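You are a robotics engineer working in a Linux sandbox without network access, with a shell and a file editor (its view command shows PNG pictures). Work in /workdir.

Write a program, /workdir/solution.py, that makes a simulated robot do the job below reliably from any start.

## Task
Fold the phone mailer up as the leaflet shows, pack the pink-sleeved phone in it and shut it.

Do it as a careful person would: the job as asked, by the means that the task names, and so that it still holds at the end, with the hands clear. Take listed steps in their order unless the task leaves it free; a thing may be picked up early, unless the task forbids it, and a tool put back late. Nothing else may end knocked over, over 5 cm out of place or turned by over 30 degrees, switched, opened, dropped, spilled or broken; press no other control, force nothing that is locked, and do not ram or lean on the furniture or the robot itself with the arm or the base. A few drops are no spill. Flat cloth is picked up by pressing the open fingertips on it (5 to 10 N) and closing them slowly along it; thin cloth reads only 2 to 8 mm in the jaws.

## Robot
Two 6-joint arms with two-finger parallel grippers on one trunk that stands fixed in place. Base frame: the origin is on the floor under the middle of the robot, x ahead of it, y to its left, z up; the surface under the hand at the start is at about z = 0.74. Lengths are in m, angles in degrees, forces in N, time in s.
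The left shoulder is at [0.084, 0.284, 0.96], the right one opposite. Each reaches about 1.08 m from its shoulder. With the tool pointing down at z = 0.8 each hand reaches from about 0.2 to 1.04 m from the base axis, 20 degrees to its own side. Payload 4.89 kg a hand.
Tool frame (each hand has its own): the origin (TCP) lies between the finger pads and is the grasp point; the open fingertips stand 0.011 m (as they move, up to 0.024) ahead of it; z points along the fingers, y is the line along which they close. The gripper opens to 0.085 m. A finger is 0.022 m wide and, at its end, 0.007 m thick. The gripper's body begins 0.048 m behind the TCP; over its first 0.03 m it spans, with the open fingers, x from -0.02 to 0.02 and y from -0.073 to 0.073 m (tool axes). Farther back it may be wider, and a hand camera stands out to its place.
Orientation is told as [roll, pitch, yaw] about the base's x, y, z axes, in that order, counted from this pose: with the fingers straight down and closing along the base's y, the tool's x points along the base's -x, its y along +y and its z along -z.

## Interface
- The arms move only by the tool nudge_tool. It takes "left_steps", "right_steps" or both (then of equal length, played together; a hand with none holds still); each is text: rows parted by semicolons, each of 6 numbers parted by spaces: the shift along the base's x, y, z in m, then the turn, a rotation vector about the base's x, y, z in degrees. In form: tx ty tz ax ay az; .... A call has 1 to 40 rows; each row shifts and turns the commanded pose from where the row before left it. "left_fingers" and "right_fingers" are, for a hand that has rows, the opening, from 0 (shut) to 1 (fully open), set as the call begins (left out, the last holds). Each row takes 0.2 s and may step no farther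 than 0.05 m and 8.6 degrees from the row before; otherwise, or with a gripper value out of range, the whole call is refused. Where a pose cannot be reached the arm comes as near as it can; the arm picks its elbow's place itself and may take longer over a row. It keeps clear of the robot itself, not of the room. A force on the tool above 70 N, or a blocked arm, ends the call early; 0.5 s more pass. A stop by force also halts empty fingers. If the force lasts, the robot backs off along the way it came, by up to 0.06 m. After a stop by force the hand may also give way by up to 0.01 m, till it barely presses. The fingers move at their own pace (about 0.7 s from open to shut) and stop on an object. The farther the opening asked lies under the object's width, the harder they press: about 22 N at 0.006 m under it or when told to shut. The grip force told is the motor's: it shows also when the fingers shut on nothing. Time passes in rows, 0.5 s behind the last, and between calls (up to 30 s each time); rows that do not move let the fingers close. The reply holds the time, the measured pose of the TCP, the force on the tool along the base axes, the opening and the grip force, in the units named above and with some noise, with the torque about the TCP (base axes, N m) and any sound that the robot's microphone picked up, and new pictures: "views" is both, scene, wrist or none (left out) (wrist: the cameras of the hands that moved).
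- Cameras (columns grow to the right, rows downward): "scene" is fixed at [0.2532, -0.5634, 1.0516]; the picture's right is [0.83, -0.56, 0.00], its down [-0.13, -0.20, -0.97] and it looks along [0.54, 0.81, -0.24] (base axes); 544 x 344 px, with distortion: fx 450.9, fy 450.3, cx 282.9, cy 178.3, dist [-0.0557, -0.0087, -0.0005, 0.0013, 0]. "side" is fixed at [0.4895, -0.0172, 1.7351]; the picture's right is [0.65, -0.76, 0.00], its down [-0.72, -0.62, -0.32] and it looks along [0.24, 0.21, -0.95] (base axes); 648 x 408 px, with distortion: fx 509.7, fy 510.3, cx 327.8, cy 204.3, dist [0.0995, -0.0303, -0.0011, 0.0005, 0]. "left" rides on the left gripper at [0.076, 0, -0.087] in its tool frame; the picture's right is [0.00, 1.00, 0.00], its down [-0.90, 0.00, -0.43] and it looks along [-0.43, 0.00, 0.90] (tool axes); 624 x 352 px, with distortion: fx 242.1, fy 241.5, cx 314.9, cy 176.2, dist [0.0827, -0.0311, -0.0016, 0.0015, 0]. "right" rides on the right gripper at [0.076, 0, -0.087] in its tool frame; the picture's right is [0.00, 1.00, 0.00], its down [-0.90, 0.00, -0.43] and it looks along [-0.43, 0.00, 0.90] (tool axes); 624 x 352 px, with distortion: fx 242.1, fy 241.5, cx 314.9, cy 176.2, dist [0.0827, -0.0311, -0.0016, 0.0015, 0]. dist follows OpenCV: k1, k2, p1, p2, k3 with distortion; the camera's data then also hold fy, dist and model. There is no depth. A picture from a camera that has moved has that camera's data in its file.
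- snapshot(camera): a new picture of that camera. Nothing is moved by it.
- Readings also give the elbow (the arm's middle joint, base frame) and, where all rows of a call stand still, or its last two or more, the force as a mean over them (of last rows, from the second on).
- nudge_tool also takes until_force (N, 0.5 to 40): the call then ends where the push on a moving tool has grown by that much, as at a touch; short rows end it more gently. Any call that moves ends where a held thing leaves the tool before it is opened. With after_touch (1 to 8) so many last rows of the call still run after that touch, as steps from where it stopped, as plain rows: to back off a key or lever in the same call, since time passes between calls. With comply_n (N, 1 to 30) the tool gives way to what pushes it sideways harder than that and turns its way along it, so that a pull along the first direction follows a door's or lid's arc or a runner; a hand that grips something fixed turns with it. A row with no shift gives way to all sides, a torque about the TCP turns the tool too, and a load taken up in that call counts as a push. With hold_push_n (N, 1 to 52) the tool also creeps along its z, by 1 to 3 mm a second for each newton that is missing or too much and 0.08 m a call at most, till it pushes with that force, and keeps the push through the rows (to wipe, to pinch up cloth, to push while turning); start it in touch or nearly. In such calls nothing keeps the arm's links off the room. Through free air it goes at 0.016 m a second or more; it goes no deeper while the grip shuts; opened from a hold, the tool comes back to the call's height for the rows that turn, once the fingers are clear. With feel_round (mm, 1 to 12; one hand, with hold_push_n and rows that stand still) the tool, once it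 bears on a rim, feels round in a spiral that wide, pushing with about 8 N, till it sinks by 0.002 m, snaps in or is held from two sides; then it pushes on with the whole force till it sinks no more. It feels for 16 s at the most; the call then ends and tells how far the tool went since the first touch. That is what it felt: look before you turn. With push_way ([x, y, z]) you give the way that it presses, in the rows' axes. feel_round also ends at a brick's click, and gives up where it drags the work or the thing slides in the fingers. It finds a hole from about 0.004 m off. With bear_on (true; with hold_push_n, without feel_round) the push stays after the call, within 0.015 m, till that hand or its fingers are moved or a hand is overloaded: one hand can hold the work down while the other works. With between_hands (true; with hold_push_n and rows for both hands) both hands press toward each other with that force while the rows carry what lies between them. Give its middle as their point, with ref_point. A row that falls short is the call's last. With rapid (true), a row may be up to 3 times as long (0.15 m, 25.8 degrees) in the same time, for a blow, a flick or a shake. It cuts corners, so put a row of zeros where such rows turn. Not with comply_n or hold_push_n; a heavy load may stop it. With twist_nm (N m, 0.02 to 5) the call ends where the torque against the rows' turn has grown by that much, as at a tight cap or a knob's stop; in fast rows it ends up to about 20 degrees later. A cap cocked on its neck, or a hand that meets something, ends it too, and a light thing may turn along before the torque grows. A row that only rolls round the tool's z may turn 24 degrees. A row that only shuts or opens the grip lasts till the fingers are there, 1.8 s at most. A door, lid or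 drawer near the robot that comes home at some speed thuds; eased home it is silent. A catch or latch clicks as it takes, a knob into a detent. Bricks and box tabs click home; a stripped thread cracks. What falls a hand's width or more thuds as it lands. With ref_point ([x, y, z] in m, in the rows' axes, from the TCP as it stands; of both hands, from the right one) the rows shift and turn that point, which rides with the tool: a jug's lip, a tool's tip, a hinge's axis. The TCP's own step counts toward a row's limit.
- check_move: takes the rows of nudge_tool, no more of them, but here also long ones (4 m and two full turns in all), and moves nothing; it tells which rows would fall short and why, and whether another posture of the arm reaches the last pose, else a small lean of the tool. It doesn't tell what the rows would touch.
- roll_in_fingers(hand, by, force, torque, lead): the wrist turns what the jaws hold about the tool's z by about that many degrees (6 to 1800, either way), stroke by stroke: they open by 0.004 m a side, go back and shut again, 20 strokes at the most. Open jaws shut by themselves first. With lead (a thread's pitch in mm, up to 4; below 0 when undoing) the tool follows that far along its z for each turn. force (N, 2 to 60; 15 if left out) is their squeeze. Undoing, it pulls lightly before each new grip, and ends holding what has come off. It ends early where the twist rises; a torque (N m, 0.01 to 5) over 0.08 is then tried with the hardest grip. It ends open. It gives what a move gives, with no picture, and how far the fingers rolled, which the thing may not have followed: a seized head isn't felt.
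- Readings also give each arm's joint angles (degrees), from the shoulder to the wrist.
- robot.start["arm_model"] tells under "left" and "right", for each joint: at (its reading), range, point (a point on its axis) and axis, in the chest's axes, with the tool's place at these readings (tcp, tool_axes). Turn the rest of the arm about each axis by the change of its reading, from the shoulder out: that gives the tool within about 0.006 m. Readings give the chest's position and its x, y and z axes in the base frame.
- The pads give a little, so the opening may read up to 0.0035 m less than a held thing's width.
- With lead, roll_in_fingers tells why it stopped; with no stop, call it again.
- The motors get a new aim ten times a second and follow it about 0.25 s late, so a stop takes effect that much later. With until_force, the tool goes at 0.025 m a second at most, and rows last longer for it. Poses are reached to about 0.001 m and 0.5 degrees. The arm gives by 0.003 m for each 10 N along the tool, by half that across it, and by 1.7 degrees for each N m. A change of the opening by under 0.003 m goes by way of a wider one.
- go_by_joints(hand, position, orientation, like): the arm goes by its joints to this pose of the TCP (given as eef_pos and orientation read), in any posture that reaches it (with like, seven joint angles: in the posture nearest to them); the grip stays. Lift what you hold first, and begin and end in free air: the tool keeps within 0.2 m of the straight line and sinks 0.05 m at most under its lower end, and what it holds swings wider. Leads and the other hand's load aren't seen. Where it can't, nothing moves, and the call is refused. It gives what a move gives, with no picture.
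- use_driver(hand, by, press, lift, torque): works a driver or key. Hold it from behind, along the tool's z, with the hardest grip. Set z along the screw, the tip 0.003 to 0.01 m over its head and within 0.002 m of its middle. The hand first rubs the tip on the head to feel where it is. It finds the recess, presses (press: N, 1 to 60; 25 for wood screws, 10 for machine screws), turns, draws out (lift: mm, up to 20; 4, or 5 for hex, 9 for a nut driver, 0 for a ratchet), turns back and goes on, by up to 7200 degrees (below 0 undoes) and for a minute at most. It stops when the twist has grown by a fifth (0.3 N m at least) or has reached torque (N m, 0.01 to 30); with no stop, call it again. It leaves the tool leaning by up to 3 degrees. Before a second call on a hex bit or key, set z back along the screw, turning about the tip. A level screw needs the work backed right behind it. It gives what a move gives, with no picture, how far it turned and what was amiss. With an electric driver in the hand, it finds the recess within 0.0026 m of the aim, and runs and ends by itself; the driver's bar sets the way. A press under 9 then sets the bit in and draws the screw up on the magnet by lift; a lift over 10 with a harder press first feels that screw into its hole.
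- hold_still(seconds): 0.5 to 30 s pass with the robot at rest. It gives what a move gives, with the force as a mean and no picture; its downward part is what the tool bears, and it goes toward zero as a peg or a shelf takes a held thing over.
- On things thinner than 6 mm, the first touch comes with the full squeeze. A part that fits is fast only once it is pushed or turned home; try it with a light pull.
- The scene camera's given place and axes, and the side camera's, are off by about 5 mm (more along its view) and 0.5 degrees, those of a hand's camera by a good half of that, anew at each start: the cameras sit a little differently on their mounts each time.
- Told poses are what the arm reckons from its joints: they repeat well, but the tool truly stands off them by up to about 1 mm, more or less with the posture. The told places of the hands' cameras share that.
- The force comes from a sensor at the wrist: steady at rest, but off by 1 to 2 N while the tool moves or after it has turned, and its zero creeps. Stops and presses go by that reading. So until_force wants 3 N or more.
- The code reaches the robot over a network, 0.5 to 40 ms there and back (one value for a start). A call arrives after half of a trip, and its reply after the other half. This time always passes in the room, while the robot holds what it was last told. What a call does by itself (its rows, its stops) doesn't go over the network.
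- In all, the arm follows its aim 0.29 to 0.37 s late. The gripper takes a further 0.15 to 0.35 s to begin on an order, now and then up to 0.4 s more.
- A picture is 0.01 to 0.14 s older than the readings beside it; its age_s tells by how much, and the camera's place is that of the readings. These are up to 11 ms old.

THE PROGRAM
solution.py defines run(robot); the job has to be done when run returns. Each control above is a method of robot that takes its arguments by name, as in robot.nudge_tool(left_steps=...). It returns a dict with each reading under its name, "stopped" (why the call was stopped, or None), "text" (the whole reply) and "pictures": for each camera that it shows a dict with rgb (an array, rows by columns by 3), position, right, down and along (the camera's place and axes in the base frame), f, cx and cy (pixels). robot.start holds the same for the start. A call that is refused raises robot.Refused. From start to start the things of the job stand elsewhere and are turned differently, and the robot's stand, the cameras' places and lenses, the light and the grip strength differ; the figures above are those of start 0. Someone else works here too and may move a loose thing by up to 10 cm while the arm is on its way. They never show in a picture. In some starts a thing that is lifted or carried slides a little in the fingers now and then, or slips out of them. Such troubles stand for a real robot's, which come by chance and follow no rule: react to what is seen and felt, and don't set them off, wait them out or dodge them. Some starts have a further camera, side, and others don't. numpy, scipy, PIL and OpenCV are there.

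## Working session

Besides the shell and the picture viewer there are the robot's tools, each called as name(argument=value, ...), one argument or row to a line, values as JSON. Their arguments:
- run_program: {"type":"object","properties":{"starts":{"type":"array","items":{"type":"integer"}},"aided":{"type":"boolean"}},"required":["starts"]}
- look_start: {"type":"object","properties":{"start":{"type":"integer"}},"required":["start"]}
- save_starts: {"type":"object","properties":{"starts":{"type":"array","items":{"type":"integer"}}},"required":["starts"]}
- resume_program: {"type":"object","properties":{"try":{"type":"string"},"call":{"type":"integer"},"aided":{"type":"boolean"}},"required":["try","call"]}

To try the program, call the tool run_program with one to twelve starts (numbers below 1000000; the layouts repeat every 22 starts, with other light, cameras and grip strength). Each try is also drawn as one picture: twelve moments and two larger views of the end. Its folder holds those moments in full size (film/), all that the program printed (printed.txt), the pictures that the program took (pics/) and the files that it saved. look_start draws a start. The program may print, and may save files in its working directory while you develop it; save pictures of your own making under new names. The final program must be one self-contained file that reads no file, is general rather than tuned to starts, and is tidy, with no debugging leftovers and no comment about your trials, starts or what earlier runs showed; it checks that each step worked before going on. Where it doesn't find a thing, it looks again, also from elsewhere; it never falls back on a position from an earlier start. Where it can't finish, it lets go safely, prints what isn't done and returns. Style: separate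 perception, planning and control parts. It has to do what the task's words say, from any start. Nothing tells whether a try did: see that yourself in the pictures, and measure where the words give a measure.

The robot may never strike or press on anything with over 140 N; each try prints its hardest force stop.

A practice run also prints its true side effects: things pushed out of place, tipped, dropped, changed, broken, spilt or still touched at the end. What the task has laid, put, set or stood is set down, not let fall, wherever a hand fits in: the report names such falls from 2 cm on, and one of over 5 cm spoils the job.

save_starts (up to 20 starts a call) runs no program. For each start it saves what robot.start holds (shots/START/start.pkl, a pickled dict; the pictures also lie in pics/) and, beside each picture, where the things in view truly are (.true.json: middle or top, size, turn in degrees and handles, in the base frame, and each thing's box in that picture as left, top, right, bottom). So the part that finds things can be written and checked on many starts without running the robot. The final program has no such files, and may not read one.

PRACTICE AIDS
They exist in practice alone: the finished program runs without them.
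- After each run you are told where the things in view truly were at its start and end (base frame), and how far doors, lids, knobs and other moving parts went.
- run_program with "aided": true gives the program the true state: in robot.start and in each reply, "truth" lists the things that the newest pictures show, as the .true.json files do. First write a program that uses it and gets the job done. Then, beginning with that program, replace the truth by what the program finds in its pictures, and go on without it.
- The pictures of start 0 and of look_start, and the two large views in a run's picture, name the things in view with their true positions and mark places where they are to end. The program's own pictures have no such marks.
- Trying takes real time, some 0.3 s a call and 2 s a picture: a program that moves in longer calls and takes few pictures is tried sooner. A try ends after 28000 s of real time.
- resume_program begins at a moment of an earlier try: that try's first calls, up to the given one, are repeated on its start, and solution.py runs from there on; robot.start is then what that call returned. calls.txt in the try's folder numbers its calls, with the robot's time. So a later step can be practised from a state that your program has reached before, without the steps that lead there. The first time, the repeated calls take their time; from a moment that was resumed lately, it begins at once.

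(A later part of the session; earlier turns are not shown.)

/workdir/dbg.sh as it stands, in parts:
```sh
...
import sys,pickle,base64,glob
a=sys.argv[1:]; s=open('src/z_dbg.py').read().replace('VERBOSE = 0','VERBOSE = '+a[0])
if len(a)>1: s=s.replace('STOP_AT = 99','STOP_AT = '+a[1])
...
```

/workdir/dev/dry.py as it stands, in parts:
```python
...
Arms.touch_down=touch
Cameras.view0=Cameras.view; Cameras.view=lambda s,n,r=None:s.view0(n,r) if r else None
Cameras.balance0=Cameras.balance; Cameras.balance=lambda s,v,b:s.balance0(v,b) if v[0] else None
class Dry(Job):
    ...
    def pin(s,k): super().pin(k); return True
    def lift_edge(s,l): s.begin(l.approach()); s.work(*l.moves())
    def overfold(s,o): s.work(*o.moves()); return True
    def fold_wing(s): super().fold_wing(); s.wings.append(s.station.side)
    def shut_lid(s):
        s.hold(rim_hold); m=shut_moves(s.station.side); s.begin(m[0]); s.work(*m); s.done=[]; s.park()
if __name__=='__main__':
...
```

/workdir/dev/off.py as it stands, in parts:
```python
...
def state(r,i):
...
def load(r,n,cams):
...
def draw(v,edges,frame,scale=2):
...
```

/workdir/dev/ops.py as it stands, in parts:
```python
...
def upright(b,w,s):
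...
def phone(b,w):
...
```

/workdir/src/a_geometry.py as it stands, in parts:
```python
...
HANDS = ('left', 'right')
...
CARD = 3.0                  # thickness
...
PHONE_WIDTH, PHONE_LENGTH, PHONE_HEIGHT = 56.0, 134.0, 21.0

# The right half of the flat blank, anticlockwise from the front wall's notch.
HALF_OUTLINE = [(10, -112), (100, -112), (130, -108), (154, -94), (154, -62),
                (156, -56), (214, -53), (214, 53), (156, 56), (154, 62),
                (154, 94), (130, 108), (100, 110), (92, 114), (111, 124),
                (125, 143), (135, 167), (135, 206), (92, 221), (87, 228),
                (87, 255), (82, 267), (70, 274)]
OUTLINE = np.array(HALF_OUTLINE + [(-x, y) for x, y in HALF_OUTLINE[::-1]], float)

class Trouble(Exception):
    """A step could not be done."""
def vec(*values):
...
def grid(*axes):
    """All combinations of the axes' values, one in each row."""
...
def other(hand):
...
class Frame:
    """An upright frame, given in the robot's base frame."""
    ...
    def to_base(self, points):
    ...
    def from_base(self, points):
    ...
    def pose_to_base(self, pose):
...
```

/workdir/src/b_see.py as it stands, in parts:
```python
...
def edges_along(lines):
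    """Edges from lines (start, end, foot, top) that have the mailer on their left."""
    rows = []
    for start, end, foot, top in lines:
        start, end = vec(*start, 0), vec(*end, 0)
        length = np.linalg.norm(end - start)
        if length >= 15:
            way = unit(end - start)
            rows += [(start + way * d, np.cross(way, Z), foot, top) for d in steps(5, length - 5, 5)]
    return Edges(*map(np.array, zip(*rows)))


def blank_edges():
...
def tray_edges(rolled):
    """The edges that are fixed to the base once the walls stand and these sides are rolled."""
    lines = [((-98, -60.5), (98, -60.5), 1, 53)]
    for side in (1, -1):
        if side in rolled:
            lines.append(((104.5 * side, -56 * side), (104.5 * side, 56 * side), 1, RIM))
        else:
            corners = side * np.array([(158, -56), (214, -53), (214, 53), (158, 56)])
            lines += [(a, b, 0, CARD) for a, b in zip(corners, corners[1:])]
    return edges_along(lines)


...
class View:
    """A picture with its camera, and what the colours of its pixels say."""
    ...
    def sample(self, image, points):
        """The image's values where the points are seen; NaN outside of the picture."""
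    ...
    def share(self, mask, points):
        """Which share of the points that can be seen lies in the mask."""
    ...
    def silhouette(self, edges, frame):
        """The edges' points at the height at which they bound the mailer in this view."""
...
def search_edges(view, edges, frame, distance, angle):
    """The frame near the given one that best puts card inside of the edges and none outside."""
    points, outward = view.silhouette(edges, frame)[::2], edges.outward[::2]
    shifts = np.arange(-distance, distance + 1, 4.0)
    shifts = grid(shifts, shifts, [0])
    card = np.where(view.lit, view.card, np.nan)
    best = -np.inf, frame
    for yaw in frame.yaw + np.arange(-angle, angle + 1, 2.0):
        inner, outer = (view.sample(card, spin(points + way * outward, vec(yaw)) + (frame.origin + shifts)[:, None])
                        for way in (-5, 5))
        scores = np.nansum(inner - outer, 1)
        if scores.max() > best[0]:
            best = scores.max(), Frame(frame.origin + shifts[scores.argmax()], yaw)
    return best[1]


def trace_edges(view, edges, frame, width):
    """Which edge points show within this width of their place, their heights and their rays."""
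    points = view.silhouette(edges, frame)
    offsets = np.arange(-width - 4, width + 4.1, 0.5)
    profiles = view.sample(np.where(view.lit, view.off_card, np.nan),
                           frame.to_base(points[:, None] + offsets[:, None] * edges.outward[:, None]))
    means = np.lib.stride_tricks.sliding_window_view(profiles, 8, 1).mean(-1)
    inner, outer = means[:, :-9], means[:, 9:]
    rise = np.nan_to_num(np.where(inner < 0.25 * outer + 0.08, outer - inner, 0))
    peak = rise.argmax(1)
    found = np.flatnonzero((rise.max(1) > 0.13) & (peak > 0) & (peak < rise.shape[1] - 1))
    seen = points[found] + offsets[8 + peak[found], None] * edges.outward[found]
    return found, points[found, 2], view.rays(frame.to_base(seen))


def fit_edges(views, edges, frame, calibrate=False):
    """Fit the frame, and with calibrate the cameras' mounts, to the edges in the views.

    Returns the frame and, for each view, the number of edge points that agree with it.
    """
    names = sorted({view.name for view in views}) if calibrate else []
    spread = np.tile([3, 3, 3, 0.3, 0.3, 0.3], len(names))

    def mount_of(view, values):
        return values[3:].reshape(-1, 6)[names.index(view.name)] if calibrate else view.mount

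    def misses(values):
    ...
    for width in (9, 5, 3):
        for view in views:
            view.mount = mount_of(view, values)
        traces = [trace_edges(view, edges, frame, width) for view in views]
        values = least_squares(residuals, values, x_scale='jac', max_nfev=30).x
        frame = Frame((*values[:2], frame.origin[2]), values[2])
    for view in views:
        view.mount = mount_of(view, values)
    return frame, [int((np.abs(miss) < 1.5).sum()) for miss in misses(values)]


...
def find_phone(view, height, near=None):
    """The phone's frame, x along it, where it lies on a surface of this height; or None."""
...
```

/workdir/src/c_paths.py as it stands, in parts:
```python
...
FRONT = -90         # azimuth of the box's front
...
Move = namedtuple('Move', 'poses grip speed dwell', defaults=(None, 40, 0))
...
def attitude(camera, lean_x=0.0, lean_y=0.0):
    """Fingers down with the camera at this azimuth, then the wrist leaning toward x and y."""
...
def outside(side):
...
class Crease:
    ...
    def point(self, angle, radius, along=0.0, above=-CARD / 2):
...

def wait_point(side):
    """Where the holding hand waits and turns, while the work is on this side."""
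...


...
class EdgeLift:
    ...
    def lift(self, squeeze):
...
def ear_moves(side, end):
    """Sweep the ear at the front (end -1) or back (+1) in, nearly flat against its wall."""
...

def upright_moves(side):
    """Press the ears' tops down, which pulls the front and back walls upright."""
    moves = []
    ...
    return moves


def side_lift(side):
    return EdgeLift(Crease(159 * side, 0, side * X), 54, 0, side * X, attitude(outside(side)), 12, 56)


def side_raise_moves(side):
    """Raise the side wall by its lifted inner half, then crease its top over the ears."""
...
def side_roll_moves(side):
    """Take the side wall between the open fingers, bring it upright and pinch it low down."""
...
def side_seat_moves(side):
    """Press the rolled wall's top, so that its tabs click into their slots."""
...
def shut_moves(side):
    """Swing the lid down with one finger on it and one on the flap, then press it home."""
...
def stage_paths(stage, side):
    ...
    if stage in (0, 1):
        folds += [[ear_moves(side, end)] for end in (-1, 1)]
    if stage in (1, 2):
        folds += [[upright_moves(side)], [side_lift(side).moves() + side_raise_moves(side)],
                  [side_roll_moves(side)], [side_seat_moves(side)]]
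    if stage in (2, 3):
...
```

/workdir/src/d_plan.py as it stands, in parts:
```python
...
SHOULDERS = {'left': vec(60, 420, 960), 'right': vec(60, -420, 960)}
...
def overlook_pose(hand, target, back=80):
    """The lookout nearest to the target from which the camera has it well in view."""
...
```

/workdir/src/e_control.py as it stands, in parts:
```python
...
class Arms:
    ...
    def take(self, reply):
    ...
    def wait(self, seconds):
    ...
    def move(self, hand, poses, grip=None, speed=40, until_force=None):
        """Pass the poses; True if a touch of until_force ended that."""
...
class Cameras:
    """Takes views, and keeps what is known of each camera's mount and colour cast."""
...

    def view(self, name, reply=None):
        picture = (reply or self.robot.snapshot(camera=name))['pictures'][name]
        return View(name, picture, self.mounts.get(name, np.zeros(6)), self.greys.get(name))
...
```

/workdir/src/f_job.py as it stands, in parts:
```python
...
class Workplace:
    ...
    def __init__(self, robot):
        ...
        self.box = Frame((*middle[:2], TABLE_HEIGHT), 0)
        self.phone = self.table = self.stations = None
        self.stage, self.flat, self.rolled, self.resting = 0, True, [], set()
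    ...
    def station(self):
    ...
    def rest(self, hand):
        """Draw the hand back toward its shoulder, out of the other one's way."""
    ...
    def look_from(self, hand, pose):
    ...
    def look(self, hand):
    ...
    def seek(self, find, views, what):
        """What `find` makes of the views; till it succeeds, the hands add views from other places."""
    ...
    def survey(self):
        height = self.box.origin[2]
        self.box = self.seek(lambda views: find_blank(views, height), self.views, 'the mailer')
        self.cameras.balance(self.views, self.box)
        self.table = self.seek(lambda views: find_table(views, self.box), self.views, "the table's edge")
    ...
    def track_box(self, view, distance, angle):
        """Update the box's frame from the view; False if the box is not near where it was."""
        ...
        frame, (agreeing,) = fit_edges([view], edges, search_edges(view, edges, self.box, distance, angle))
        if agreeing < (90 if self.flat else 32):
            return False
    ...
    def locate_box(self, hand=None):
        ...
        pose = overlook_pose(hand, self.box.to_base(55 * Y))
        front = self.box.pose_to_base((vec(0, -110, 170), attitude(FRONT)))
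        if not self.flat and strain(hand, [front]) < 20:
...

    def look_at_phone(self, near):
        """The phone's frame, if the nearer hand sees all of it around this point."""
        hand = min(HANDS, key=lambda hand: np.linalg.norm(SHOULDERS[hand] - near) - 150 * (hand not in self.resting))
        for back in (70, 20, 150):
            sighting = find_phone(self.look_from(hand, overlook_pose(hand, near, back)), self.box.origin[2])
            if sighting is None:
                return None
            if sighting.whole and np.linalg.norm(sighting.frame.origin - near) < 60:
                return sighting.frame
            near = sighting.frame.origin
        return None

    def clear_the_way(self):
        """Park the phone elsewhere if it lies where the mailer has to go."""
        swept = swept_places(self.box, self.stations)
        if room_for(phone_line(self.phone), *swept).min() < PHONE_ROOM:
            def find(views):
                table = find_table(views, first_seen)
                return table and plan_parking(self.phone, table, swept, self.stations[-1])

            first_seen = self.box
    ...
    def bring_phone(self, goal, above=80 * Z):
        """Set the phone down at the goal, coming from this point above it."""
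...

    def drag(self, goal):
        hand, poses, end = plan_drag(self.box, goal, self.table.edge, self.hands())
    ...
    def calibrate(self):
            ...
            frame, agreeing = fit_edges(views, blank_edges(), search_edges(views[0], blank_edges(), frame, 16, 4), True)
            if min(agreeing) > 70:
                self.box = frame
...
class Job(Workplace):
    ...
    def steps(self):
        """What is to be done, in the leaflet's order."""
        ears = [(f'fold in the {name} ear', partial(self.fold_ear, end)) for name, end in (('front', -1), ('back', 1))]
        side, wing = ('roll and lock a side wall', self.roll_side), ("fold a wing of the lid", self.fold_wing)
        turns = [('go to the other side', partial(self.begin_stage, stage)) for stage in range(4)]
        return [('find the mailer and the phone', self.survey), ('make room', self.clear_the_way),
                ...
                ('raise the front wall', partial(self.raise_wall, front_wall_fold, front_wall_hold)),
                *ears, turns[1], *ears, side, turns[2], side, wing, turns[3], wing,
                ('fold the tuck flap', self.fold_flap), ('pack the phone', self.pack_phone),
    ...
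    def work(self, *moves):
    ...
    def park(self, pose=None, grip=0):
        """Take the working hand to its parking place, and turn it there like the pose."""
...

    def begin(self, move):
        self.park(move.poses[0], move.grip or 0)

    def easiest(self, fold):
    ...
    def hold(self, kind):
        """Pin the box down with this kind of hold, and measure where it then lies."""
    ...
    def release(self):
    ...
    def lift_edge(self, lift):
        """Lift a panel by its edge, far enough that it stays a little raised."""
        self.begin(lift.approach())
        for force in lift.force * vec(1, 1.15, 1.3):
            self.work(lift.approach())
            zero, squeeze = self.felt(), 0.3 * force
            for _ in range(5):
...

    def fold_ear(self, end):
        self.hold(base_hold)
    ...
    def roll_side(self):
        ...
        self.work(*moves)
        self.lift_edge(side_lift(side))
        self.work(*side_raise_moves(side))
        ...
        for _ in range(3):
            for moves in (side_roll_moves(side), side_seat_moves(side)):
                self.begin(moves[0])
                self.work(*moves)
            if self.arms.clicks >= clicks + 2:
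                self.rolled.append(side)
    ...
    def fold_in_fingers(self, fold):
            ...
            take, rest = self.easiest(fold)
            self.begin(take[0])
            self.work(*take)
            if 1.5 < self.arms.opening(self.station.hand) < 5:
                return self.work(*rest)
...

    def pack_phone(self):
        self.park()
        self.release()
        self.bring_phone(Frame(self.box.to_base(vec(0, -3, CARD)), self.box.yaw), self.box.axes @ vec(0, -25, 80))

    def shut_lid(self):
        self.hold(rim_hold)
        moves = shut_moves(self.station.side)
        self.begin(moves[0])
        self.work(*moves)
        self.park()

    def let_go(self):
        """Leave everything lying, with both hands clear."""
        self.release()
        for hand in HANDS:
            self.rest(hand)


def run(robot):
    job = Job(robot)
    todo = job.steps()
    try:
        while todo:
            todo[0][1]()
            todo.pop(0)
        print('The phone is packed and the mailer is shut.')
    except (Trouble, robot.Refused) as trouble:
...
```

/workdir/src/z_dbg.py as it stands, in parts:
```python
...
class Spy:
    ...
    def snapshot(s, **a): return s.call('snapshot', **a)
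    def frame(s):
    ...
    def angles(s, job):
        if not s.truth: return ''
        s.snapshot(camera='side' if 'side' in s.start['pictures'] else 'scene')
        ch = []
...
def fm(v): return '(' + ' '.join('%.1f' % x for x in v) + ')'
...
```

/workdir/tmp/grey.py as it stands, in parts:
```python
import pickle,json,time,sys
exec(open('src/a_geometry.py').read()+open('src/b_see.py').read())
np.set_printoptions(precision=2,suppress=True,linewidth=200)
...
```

View /workdir/tmp/v.png

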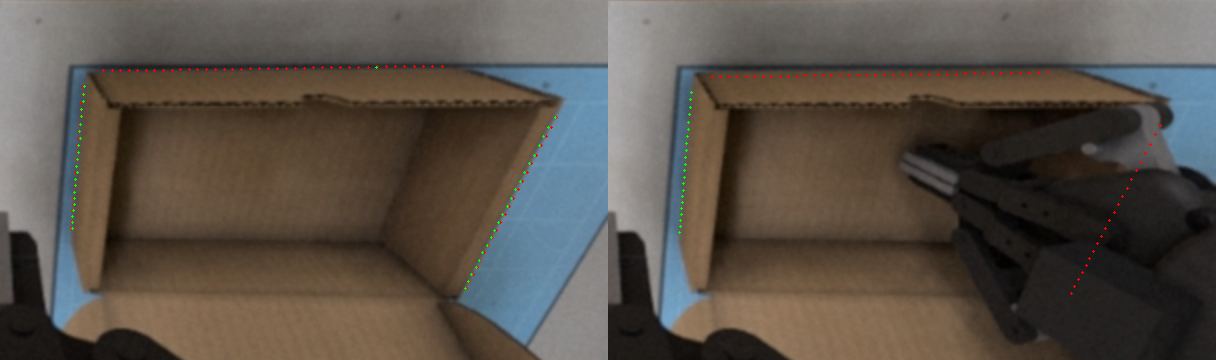

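```bash
cd /workdir; cat > dev/sub.py <<'E'
def sub(p,*pairs):
    s=open('/workdir/src/'+p).read()
    for a,b in pairs:
        assert s.count(a)==1,(p,a,s.count(a))
        s=s.replace(a,b)
    open('/workdir/src/'+p,'w').write(s)
E
python3 - <<'E'
import sys; sys.path.insert(0,'dev')
from sub import sub
sub('b_see.py',("view.sample(np.where(view.lit, view.off_card, np.nan),","view.sample(np.where(view.light > 0.14, view.off_card, np.nan),"),
("inner < 0.25 * outer + 0.08","inner < 0.3 * outer + 0.08"),
("Returns the frame and, for each view, the number of edge points that agree with it.","Returns the frame and, for each view, how many edge points agree with it in\n    the direction, x or y, that has fewer of them."),
("    return frame, [int((np.abs(miss) < 1.5).sum()) for miss in misses(values)]","""    return frame, [(np.abs(edges.outward[found[np.abs(miss) < 1.5], :2]) > 0.7).sum(0).min()
                   for miss, (found, _, _) in zip(misses(values), traces)]"""))
sub('f_job.py',("(90 if self.flat else 32)","(35 if self.flat else 14)"),("min(agreeing) > 70","min(agreeing) > 30"))
E
cat > tmp/t1.py <<'E'
exec(open('dev/off.py').read())
I=[]
for st,ns,rolled in((2,(5,),None),(3,(89,99),None),(4,(127,137),[]),(5,(159,169),[]),(8,(191,201),[]),(12,(268,277),[1]),(15,(345,355,361,370,392,401),[1,-1])):
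  b,m,c=state('038',st)
  for n in ns:
    v=load('038',n,c); E=blank_edges() if rolled is None else tray_edges(rolled); f,k=fit_edges([v],E,search_edges(v,E,b,24,8)); print(n,k,b.from_base(f.origin),'%.1f'%(f.yaw-b.yaw))
    if n in(169,201,277,355): I.append(draw(v,E,f)[100:520])
cv2.imwrite('tmp/v.png',np.vstack(I)[::1])
E
python3 tmp/t1.py
```

```text
5 [np.int64(50)] [0.1 0.  0. ] -0.0
89 [np.int64(52)] [-0.4  0.2  0. ] -0.1
99 [np.int64(45)] [-0.7  0.9  0. ] -0.0
127 [np.int64(21)] [-1.1 -1.1  0. ] 1.2
137 [np.int64(17)] [-1.3 -0.9  0. ] 1.2
159 [np.int64(21)] [-0.4 -0.1  0. ] -0.1
169 [np.int64(16)] [-0.6 -0.5  0. ] -0.3
191 [np.int64(18)] [ 1.5 -0.1  0. ] 0.2
201 [np.int64(13)] [ 1.6 -0.2  0. ] 0.2
268 [np.int64(36)] [0.1 1.2 0. ] 0.1
277 [np.int64(19)] [-0.3  1.1  0. ] 0.0
345 [np.int64(39)] [0.9 1.5 0. ] -0.0
355 [np.int64(22)] [0.2 1.8 0. ] -0.1
361 [np.int64(39)] [1.1 1.9 0. ] -0.0
370 [np.int64(22)] [0.4 1.7 0. ] -0.2
392 [np.int64(39)] [1.4 2.5 0. ] -0.2
401 [np.int64(22)] [0.5 2.6 0. ] -0.3
```

View /workdir/tmp/v.png

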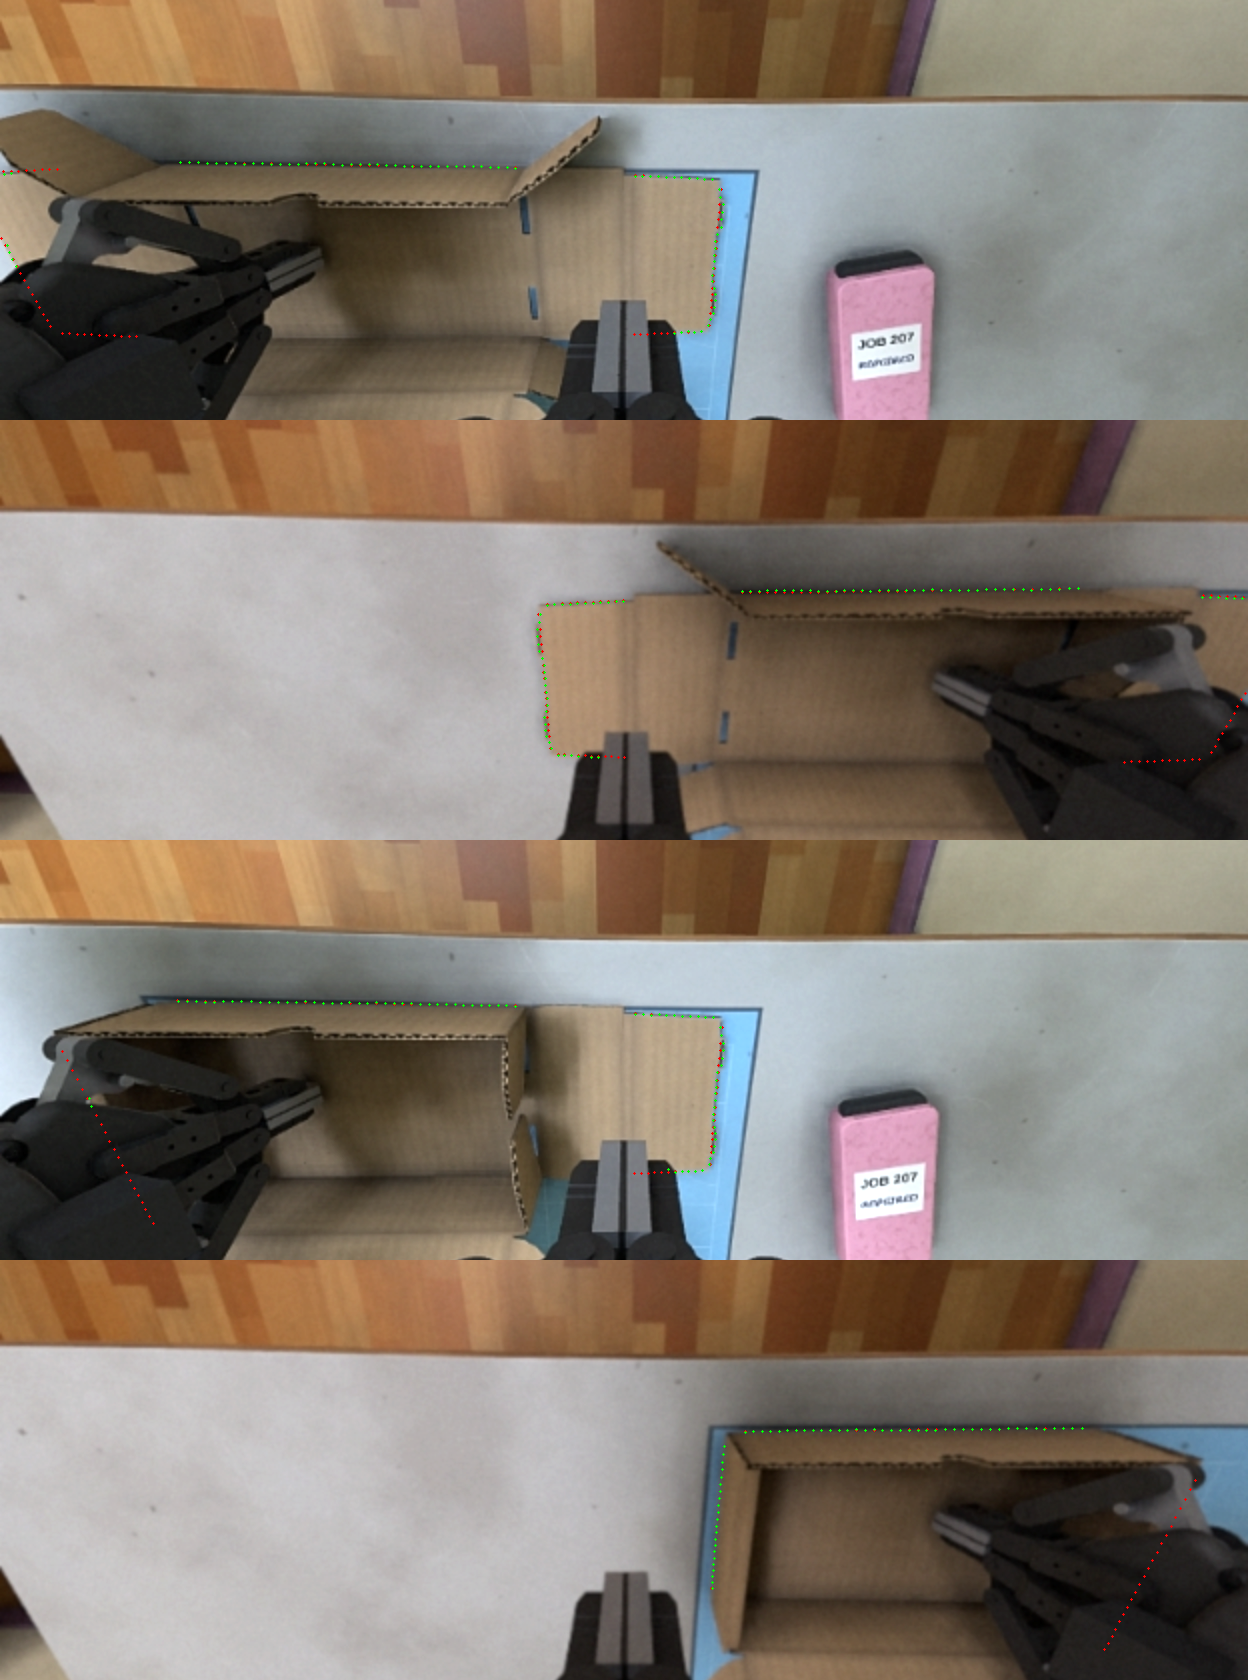

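```bash
cd /workdir; python3 - <<'E'
import sys; sys.path.insert(0,'dev')
from sub import sub
sub('a_geometry.py',('''# The right half of the flat blank, anticlockwise from the front wall's notch.
HALF_OUTLINE = [(10, -112), (100, -112), (130, -108), (154, -94), (154, -62),
                (156, -56), (214, -53), (214, 53), (156, 56), (154, 62),
                (154, 94), (130, 108), (100, 110), (92, 114), (111, 124),
                (125, 143), (135, 167), (135, 206), (92, 221), (87, 228),
                (87, 255), (82, 267), (70, 274)]
''','''# The right half of the flat blank, anticlockwise from the front wall's notch.
INNER_WALL = [(158, -56), (213, -53), (213, -41), (216, -41), (216, -21), (213, -21),
              (213, 21), (216, 21), (216, 41), (213, 41), (213, 53), (158, 56)]
HALF_OUTLINE = [(10, -112), (100, -112), (130, -108), (154, -94), (154, -62), *INNER_WALL,
                (154, 62), (154, 94), (130, 108), (100, 110), (92, 114), (111, 124), (125, 143),
                (135, 167), (135, 206), (92, 221), (87, 228), (87, 255), (82, 267), (70, 274)]
'''))
sub('b_see.py',("steps(5, length - 5, 5)","steps(3, length - 3, 3)"),
("np.array([(158, -56), (214, -53), (214, 53), (158, 56)])","np.array(INNER_WALL)"),
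("view.silhouette(edges, frame)[::2], edges.outward[::2]","view.silhouette(edges, frame)[::3], edges.outward[::3]"),
("    return frame, [(np.abs(edges.outward[found[np.abs(miss) < 1.5], :2]) > 0.7).sum(0).min()\n","    return frame, [int((np.abs(edges.outward[found[np.abs(miss) < 1.5], :2]) > 0.7).sum(0).min())\n"))
s=open('src/b_see.py').read()+'''def looks_shut(view, box, side):
    """Whether nothing stands up from the box, or shows of the phone, in a view from this side."""
    over_lid = grid(steps(-80, 80, 10), steps(20, 50, 10), steps(120, 150, 10))
    over_rim = grid([-90 * side], steps(-45, -5, 5), steps(74, 84, 2))
    inside = grid(steps(-60, 60, 10), steps(-30, 30, 10), [PHONE_HEIGHT])
    return all(view.share(mask, box.to_base(points)) < 0.35
               for mask, points in ((view.card, over_lid), (view.card, over_rim), (view.pink, inside)))


'''
open('src/b_see.py','w').write(s)
s=open('src/c_paths.py').read()
old=s[s.index('def upright_moves'):s.index('def side_lift')]
sub('c_paths.py',(old,'''def upright_moves(side, end):
    """Press a folded ear's top down, which pulls its wall upright."""
    over, near, top, down, up = ((vec(96 * side, y * end, z), attitude(outside(side), 0, -8 * (end > 0)))
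                                 for y, z in ((34, 80), (34, 60), (33, 54), (26, 48.5), (26, 80)))
    return [Move([over, near], grip=0), Move([top, down], speed=3), Move([up])]


'''),
('''        folds += [[ear_moves(side, end)] for end in (-1, 1)]
''','''        folds += [[moves(side, end)] for moves in (ear_moves, upright_moves) for end in (-1, 1)]
'''),
('''[[upright_moves(side)], [side_lift(side).moves() + side_raise_moves(side)],
                  [side_roll_moves(side)], [side_seat_moves(side)]]''','''[[side_lift(side).moves() + side_raise_moves(side)], [side_roll_moves(side)], [side_seat_moves(side)]]'''),
('''def wait_point''','''def inside_view():
    return vec(0, -70, 170), attitude(FRONT)


def wait_point'''))
s=open('src/f_job.py').read()
sub('f_job.py',("(35 if self.flat else 14)","(50 if self.flat else 12)"),("min(agreeing) > 30","min(agreeing) > 45"),
("front = self.box.pose_to_base((vec(0, -110, 170), attitude(FRONT)))","front = self.box.pose_to_base(inside_view())"),
(s[s.index("        ears = [(f'fold in"):s.index("        turns = [")],"""        ears, side = ('fold in two ears', self.fold_ears), ('roll and lock a side wall', self.roll_side)
        wing = ('fold a wing of the lid', self.fold_wing)
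"""),
("*ears, turns[1], *ears, side","ears, turns[1], ears, side"),
(s[s.index("    def fold_ear(self"):s.index("        self.lift_edge(side_lift")],'''    def fold_ears(self):
        """Sweep both ears of the side in, till each can be felt standing where the side wall will cover it."""
        self.hold(base_hold)
        ends = [-1, 1]
        for _ in range(3):
            for end in ends:
                self.perform(ear_moves(self.station.side, end))
            ends = [end for end in (1, -1) if not self.press_ear(end)]
            if not ends:
                return
        raise Trouble('an ear did not stay folded')

    def press_ear(self, end):
        approach, press, leave = upright_moves(self.station.side, end)
        self.perform([approach])
        zero = self.felt()
        self.work(press)
        felt = (self.felt() - zero)[2] > 2
        self.work(leave)
        return felt

    def roll_side(self):
        self.hold(base_hold)
        side = self.station.side
'''),
('''    def begin(self, move):
        self.park(move.poses[0], move.grip or 0)
''','''    def perform(self, moves):
        """Work through moves that begin afresh from the parking place."""
        self.park(moves[0].poses[0], moves[0].grip)
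        self.work(*moves)
'''),
('''        self.begin(lift.approach())
        for force in lift.force * vec(1, 1.15, 1.3):
            self.work(lift.approach())
''','''        for force in lift.force * vec(1, 1.15, 1.3):
            self.perform([lift.approach()])
'''),
('''            for moves in (side_roll_moves(side), side_seat_moves(side)):
                self.begin(moves[0])
                self.work(*moves)
''','''            self.perform(side_roll_moves(side))
            self.perform(side_seat_moves(side))
'''),
('''            self.begin(take[0])
            self.work(*take)
''','''            self.perform(take)
'''),
(s[s.index("    def pack_phone"):s.index("    def let_go")],'''    def pack_phone(self):
        self.park()
        self.release()
        for _ in range(3):
            goal = Frame(self.box.to_base(vec(0, -3, CARD)), self.box.yaw)
            self.bring_phone(goal, self.box.axes @ vec(0, -25, 80))
            if (phone := self.look_at_phone(goal.origin)) and self.is_packed(phone):
                return
        raise Trouble('the phone does not lie in the box')

    def shut_lid(self):
        self.hold(rim_hold)
        side = self.station.side
        moves = shut_moves(side)
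        for _ in range(2):
            self.perform(moves)
            self.park()
            self.release()
            self.rest(other(self.station.hand))
            self.arms.wait(5)
            view = self.look(self.station.hand)
            if self.track_box(view, 24, 8) and looks_shut(view, self.box, side):
                return
            self.hold(rim_hold)
        raise Trouble('the lid does not stay shut')

'''),
(s[s.index("    def look_at_phone"):s.index("    def clear_the_way")],'''    def look_at_phone(self, near):
        """The phone's frame, if a hand sees all of it around this point."""
        for back in (70, 20, 150):
            hand = min(HANDS, key=lambda hand: np.linalg.norm(SHOULDERS[hand] - near) + 150 * (hand in self.resting))
            pose, height = overlook_pose(hand, near, back), self.box.origin[2]
            if not self.flat and (np.abs(self.box.from_base(near)[:2]) < (100, 56)).all():
                hand, pose, height = self.station.hand, self.box.pose_to_base(inside_view()), height + CARD
            sighting = find_phone(self.look_from(hand, pose), height)
            if sighting is None:
                return None
            if sighting.whole and np.linalg.norm(sighting.frame.origin - near) < 60:
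                return sighting.frame
            near = sighting.frame.origin
        return None

    def is_packed(self, phone):
        corners = phone.to_base(grid([-0.5, 0.5], [-0.5, 0.5], [0]) * (PHONE_LENGTH, PHONE_WIDTH, 0))
        return (np.abs(self.box.from_base(corners)[:, :2]) < (86, 50)).all()

'''))
sub('z_dbg.py',("    def drag(s","""    def press_ear(s, end):
        ok = super().press_ear(end)
        if not ok: print('   ear not felt', end, s.spy.angles(s))
        return ok

    def is_packed(s, phone):
        print('   in box', fm(s.box.from_base(phone.origin)), '%.1f' % ((phone.yaw - s.box.yaw + 90) % 180 - 90))
        return super().is_packed(phone)

    def drag(s"""))
E
sed -i 's/s.begin(l.approach()); s.work(\*l.moves())/s.perform(l.moves())/; s/s.begin(m\[0\]); s.work(\*m)/s.perform(m)/; s/    def overfold(s,o)/    def press_ear(s,e): super().press_ear(e); return True\n    def is_packed(s,p): return True\n    def overfold(s,o)/' dev/dry.py
sed -i 's/,range(0)//' tmp/t1.py; python3 tmp/t1.py; python3 - <<'E'
import pickle
S=pickle.load(open('/workdir/runs/038_start9/states.pkl','rb'))
n,st=S[15]; st=list(pickle.loads(st)); st[0]=13; S[13]=n,pickle.dumps(tuple(st)); pickle.dump(S,open('/workdir/runs/038_start9/states.pkl','wb'))
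E
./dbg.sh 1 99 038 13
```

```text
5 [80] [0.1 0.  0. ] 0.0
89 [97] [-0.5  0.2  0. ] -0.1
99 [83] [-0.8  0.9  0. ] -0.0
127 [40] [-1.2 -1.1  0. ] 1.2
137 [37] [-1.4 -0.9  0. ] 1.2
159 [40] [-0.3 -0.1  0. ] -0.1
169 [27] [-0.8 -0.6  0. ] -0.3
191 [35] [ 1.8 -0.1  0. ] 0.2
201 [25] [ 1.9 -0.2  0. ] 0.2
268 [62] [0.1 1.2 0. ] 0.1
277 [27] [-0.3  1.1  0. ] 0.0
345 [65] [0.9 1.5 0. ] -0.0
355 [37] [0.2 1.8 0. ] -0.1
361 [65] [1.1 1.9 0. ] -0.0
370 [37] [0.4 1.7 0. ] -0.2
392 [65] [1.4 2.5 0. ] -0.2
401 [37] [0.5 2.5 0. ] -0.3
resume runs/038_start9 call 299
```

resume_program(
  try="038_start9",
  call=299,
  aided=true,
)

```text
start 9: the program crashed; ended at 605 s after 0 calls; force stops 0; side effects: none; picture: runs/039_start9/film.png
truly, at the start (base frame, m): phone mailer middle [0.719, 0.025, 0.741], turned -92.0 degrees; pink-sleeved phone middle [0.719, 0.349, 0.75], turned 103.0 degrees; phone mailer inside top [0.723, 0.025, 0.743], turned -92.0 degrees; phone mailer right front ear middle [0.63, -0.097, 0.741], turned to -0.0 degrees (shut 90.0, open 0.0); phone mailer front wall middle [0.634, 0.029, 0.741], turned to 0.0 degrees (shut 90.0, open 0.0); phone mailer right outer wall middle [0.714, -0.105, 0.741], turned to -0.0 degrees (shut 90.0, open 0.0); phone mailer right wall top middle [0.712, -0.134, 0.741], turned to 0.0 degrees (shut 90.0, open 0.0); phone mailer right inner wall middle [0.711, -0.164, 0.741], turned to 0.0 degrees (shut 90.0, open 0.0); phone mailer right back ear middle [0.798, -0.104, 0.741], turned to 0.0 degrees (shut 90.0, open 0.0); phone mailer left front ear middle [0.64, 0.155, 0.741], turned to -0.0 degrees (shut 90.0, open 0.0); phone mailer left inner wall middle [0.727, 0.214, 0.741], turned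 to 0.0 degrees (shut 90.0, open 0.0); phone mailer back wall middle [0.805, 0.022, 0.741], turned to -0.0 degrees (shut 90.0, open 0.0); phone mailer left wall top middle [0.726, 0.185, 0.741], turned to 0.0 degrees (shut 90.0, open 0.0); phone mailer left outer wall middle [0.725, 0.155, 0.741], turned to -0.0 degrees (shut 90.0, open 0.0); phone mailer right lid wing middle [0.885, -0.093, 0.741], turned to 0.0 degrees (shut 90.0, open 0.0); phone mailer left back ear middle [0.809, 0.147, 0.741], turned to 0.0 degrees (shut 90.0, open 0.0)
truly, at the end (base frame, m): phone mailer middle [0.665, 0.024, 0.741], turned -90.0 degrees; pink-sleeved phone middle [0.719, 0.349, 0.75], turned 103.0 degrees; phone mailer inside top [0.669, 0.024, 0.743], turned -90.0 degrees; phone mailer right wall top middle [0.665, -0.077, 0.795], turned to 88.2 degrees (shut 90.0, open 0.0); phone mailer right front ear middle [0.633, -0.077, 0.766], turned to 89.5 degrees (shut 90.0, open 0.0); phone mailer right outer wall middle [0.665, -0.08, 0.768], turned to 89.5 degrees (shut 90.0, open 0.0); phone mailer right inner wall middle [0.665, -0.073, 0.769], turned to 91.1 degrees (shut 90.0, open 0.0); phone mailer right lid wing middle [0.75, -0.087, 0.848], turned to -0.3 degrees (shut 90.0, open 0.0); phone mailer right back ear middle [0.699, -0.076, 0.767], turned to 89.5 degrees (shut 90.0, open 0.0); phone mailer left wall top middle [0.664, 0.124, 0.795], turned to 87.6 degrees (shut 90.0, open 0.0); phone mailer left lid wing middle [0.732, 0.112, 0.856], turned to 100.6 degrees (shut 90.0, open 0.0); phone mailer left front ear middle [0.631, 0.123, 0.766], turned to 89.9 degrees (shut 90.0, open 0.0); phone mailer left outer wall middle [0.664, 0.127, 0.768], turned to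 89.5 degrees (shut 90.0, open 0.0); phone mailer left inner wall middle [0.664, 0.12, 0.769], turned to 91.6 degrees (shut 90.0, open 0.0); phone mailer front wall middle [0.606, 0.023, 0.768], turned to 91.0 degrees (shut 90.0, open 0.0); phone mailer left back ear middle [0.698, 0.124, 0.767], turned to 89.6 degrees (shut 90.0, open 0.0)
truly, parts that move: phone mailer right front ear turns from 90 (shut) to 0 (open) degrees: -0 at the start, -63 to 163.8 on the way, 89.5 at the end; phone mailer front wall turns from 90 (shut) to 0 (open) degrees: 0 at the start, 0 to 156 on the way, 91 at the end; phone mailer right outer wall turns from 90 (shut) to 0 (open) degrees: -0 at the start, -0.1 to 91.5 on the way, 89.5 at the end; phone mailer right wall top turns from 90 (shut) to 0 (open) degrees: 0 at the start, -0.4 to 97.7 on the way, 88.2 at the end; phone mailer right inner wall turns from 90 (shut) to 0 (open) degrees: 0 at the start, 0 to 109.2 on the way, 91.1 at the end; phone mailer right back ear turns from 90 (shut) to 0 (open) degrees: 0 at the start, -54.3 to 158.2 on the way, 89.5 at the end; phone mailer left front ear turns from 90 (shut) to 0 (open) degrees: -0 at the start, -63 to 164 on the way, 89.9 at the end; phone mailer left inner wall turns from 90 (shut) to 0 (open) degrees: 0 at the start, 0 to 108.7 on the way, 91.6 at the end
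Traceback (most recent call last):
  File "solution.py", line 1798, in run
    spy = Spy(robot); job = Debug(spy); job.spy = spy; first = 0
                            ~~~~~^^^^^
  File "solution.py", line 1449, in __init__
    super().__init__(robot)
    ~~~~~~~~~~~~~~~~^^^^^^^
  File "solution.py", line 1214, in __init__
    self.views = [self.cameras.view(name, robot.start) for name in (*HANDS, 'scene')]
                  ~~~~~~~~~~~~~~~~~^^^^^^^^^^^^^^^^^^^
  File "solution.py", line 1196, in view
    picture = (reply or self.robot.snapshot(camera=name))['pictures'][name]
              ~~~~~~~~~~~~~~~~~~~~~~~~~~~~~~~~~~~~~~~~~~~~~~~~~~~~~~~^^^^^^
KeyError: 'left'
```

```bash
cd /workdir; python3 - <<'E'
import sys; sys.path.insert(0,'dev')
from sub import sub
sub('f_job.py',("        self.views = [self.cameras.view(name, robot.start) for name in (*HANDS, 'scene')]\n",""),
("self.phone = self.table = self.stations = None","self.views = self.phone = self.table = self.stations = None"),
("        height = self.box.origin[2]\n        self.box = self.seek(lambda","        height = self.box.origin[2]\n        self.views = [self.cameras.view(name) for name in (*HANDS, 'scene')]\n        self.box = self.seek(lambda"))
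sub('e_control.py',("def view(self, name, reply=None):\n        picture = (reply or self.robot.snapshot(camera=name))['pictures'][name]","def view(self, name):\n        picture = self.robot.snapshot(camera=name)['pictures'][name]"))
sub('z_dbg.py',("s.snapshot(camera='side' if 'side' in s.start['pictures'] else 'scene')","""try: s.snapshot(camera=s.__dict__.get('cam', 'side'))
        except s.Refused: s.cam = 'scene'; s.n -= 1; s.snapshot(camera='scene')"""),("if not s.truth: return ''","if 'truth' not in s.start and not s.truth: return ''"))
s=open('dev/dry.py').read()
s=s.replace("Cameras.view0=Cameras.view; Cameras.view=lambda s,n,r=None:s.view0(n,r) if r else None","Cameras.view=lambda s,n:View(n,s.robot.start['pictures'][n],np.zeros(6)) if s.robot.n==0 else None")
open('dev/dry.py','w').write(s)
E
./dbg.sh 1 99 038 13
```

```text
resume runs/038_start9 call 299
```

resume_program(
  try="038_start9",
  call=299,
  aided=true,
)

```text
start 9: the program ran to its end; ended at 775 s after 91 calls; force stops 0; side effects: none; picture: runs/040_start9/film.png
truly, at the start (base frame, m): phone mailer middle [0.719, 0.025, 0.741], turned -92.0 degrees; pink-sleeved phone middle [0.719, 0.349, 0.75], turned 103.0 degrees; phone mailer inside top [0.723, 0.025, 0.743], turned -92.0 degrees; phone mailer right front ear middle [0.63, -0.097, 0.741], turned to -0.0 degrees (shut 90.0, open 0.0); phone mailer front wall middle [0.634, 0.029, 0.741], turned to 0.0 degrees (shut 90.0, open 0.0); phone mailer right outer wall middle [0.714, -0.105, 0.741], turned to -0.0 degrees (shut 90.0, open 0.0); phone mailer right wall top middle [0.712, -0.134, 0.741], turned to 0.0 degrees (shut 90.0, open 0.0); phone mailer right inner wall middle [0.711, -0.164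, 0.741], turned to 0.0 degrees (shut 90.0, open 0.0); phone mailer right back ear middle [0.798, -0.104, 0.741], turned to 0.0 degrees (shut 90.0, open 0.0); phone mailer left front ear middle [0.64, 0.155, 0.741], turned to -0.0 degrees (shut 90.0, open 0.0); phone mailer left inner wall middle [0.727, 0.214, 0.741], turned to 0.0 degrees (shut 90.0, open 0.0); phone mailer back wall middle [0.805, 0.022, 0.741], turned to -0.0 degrees (shut 90.0, open 0.0); phone mailer left wall top middle [0.726, 0.185, 0.741], turned to 0.0 degrees (shut 90.0, open 0.0); phone mailer left outer wall middle [0.725, 0.155, 0.741], turned to -0.0 degrees (shut 90.0, open 0.0); phone mailer right lid wing middle [0.885, -0.093, 0.741], turned to 0.0 degrees (shut 90.0, open 0.0); phone mailer left back ear middle [0.809, 0.147, 0.741], turned to 0.0 degrees (shut 90.0, open 0.0)
truly, at the end (base frame, m): phone mailer middle [0.666, 0.022, 0.741], turned -90.0 degrees; pink-sleeved phone middle [0.662, 0.02, 0.753], turned -180.0 degrees; phone mailer inside top [0.67, 0.022, 0.743], turned -90.0 degrees; phone mailer left wall top middle [0.665, 0.122, 0.795], turned to 87.8 degrees (shut 90.0, open 0.0); phone mailer front wall middle [0.607, 0.022, 0.768], turned to 90.9 degrees (shut 90.0, open 0.0); phone mailer tuck flap middle [0.611, 0.022, 0.771], turned to 85.6 degrees (shut 90.0, open 0.0); phone mailer left outer wall middle [0.665, 0.126, 0.768], turned to 89.5 degrees (shut 90.0, open 0.0); phone mailer right wall top middle [0.666, -0.078, 0.795], turned to 88.1 degrees (shut 90.0, open 0.0); phone mailer left inner wall middle [0.665, 0.118, 0.769], turned to 91.5 degrees (shut 90.0, open 0.0); phone mailer left lid wing middle [0.668, 0.111, 0.775], turned to 100.5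 degrees (shut 90.0, open 0.0); phone mailer right outer wall middle [0.666, -0.082, 0.768], turned to 89.5 degrees (shut 90.0, open 0.0); phone mailer right inner wall middle [0.666, -0.074, 0.769], turned to 91.1 degrees (shut 90.0, open 0.0); phone mailer right lid wing middle [0.669, -0.066, 0.776], turned to 101.1 degrees (shut 90.0, open 0.0); phone mailer lid middle [0.67, 0.022, 0.794], turned to 93.5 degrees (shut 90.0, open 0.0); phone mailer right back ear middle [0.701, -0.078, 0.768], turned to 89.5 degrees (shut 90.0, open 0.0); phone mailer back wall middle [0.726, 0.022, 0.768], turned to 86.4 degrees (shut 90.0, open 0.0)
truly, parts that move: phone mailer right front ear turns from 90 (shut) to 0 (open) degrees: -0 at the start, -0 to -0 on the way, -0 at the end; phone mailer front wall turns from 90 (shut) to 0 (open) degrees: 0 at the start, 0 to 91 on the way, 90.9 at the end; phone mailer right outer wall turns from 90 (shut) to 0 (open) degrees: -0 at the start, -0 to 89.5 on the way, 89.5 at the end; phone mailer right wall top turns from 90 (shut) to 0 (open) degrees: 0 at the start, 0 to 88.2 on the way, 88.1 at the end; phone mailer right inner wall turns from 90 (shut) to 0 (open) degrees: 0 at the start, 0 to 91.1 on the way, 91.1 at the end; phone mailer right back ear turns from 90 (shut) to 0 (open) degrees: 0 at the start, 0 to 89.5 on the way, 89.5 at the end; phone mailer left front ear turns from 90 (shut) to 0 (open) degrees: -0 at the start, -0 to -0 on the way, -0 at the end; phone mailer left inner wall turns from 90 (shut) to 0 (open) degrees: 0 at the start, 0 to 91.7 on the way, 91.5 at the end
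   track303 r 24 [65] True err(1.6 0.2 0.2)
   pin True (-33.9 -7.1 5.4) (-7.8 -0.7 34.5)
   track312 r 12 [37] True err(1.0 0.1 0.3)
13@299 the lid err(-0.0 0.1 0.3) RLW=101
14@329 tuck flap err(-0.2 -0.1 0.1) BW=84 L=-21 TF=45
   phone left True (721.5 349.1 739.9) (2.5 0.1 -0.3)
   in box (0.6 -2.9 3.0) -0.5
15@337 the phone err(-0.2 -0.1 0.1) 
   track363 r 24 [65] True err(1.7 0.6 0.2)
   pin True (-106.4 -4.7 54.6) (-4.9 1.6 38.5)
   track372 r 12 [39] True err(1.3 0.9 0.0)
   !!376 stopped in row 4 (right hand): the held thing left the tool; 
   track388 r 24 [65] True err(1.8 0.3 0.2)
16@359 the lid err(1.8 0.3 0.2) BW=86 L=94 TF=86
DONE t=773
```

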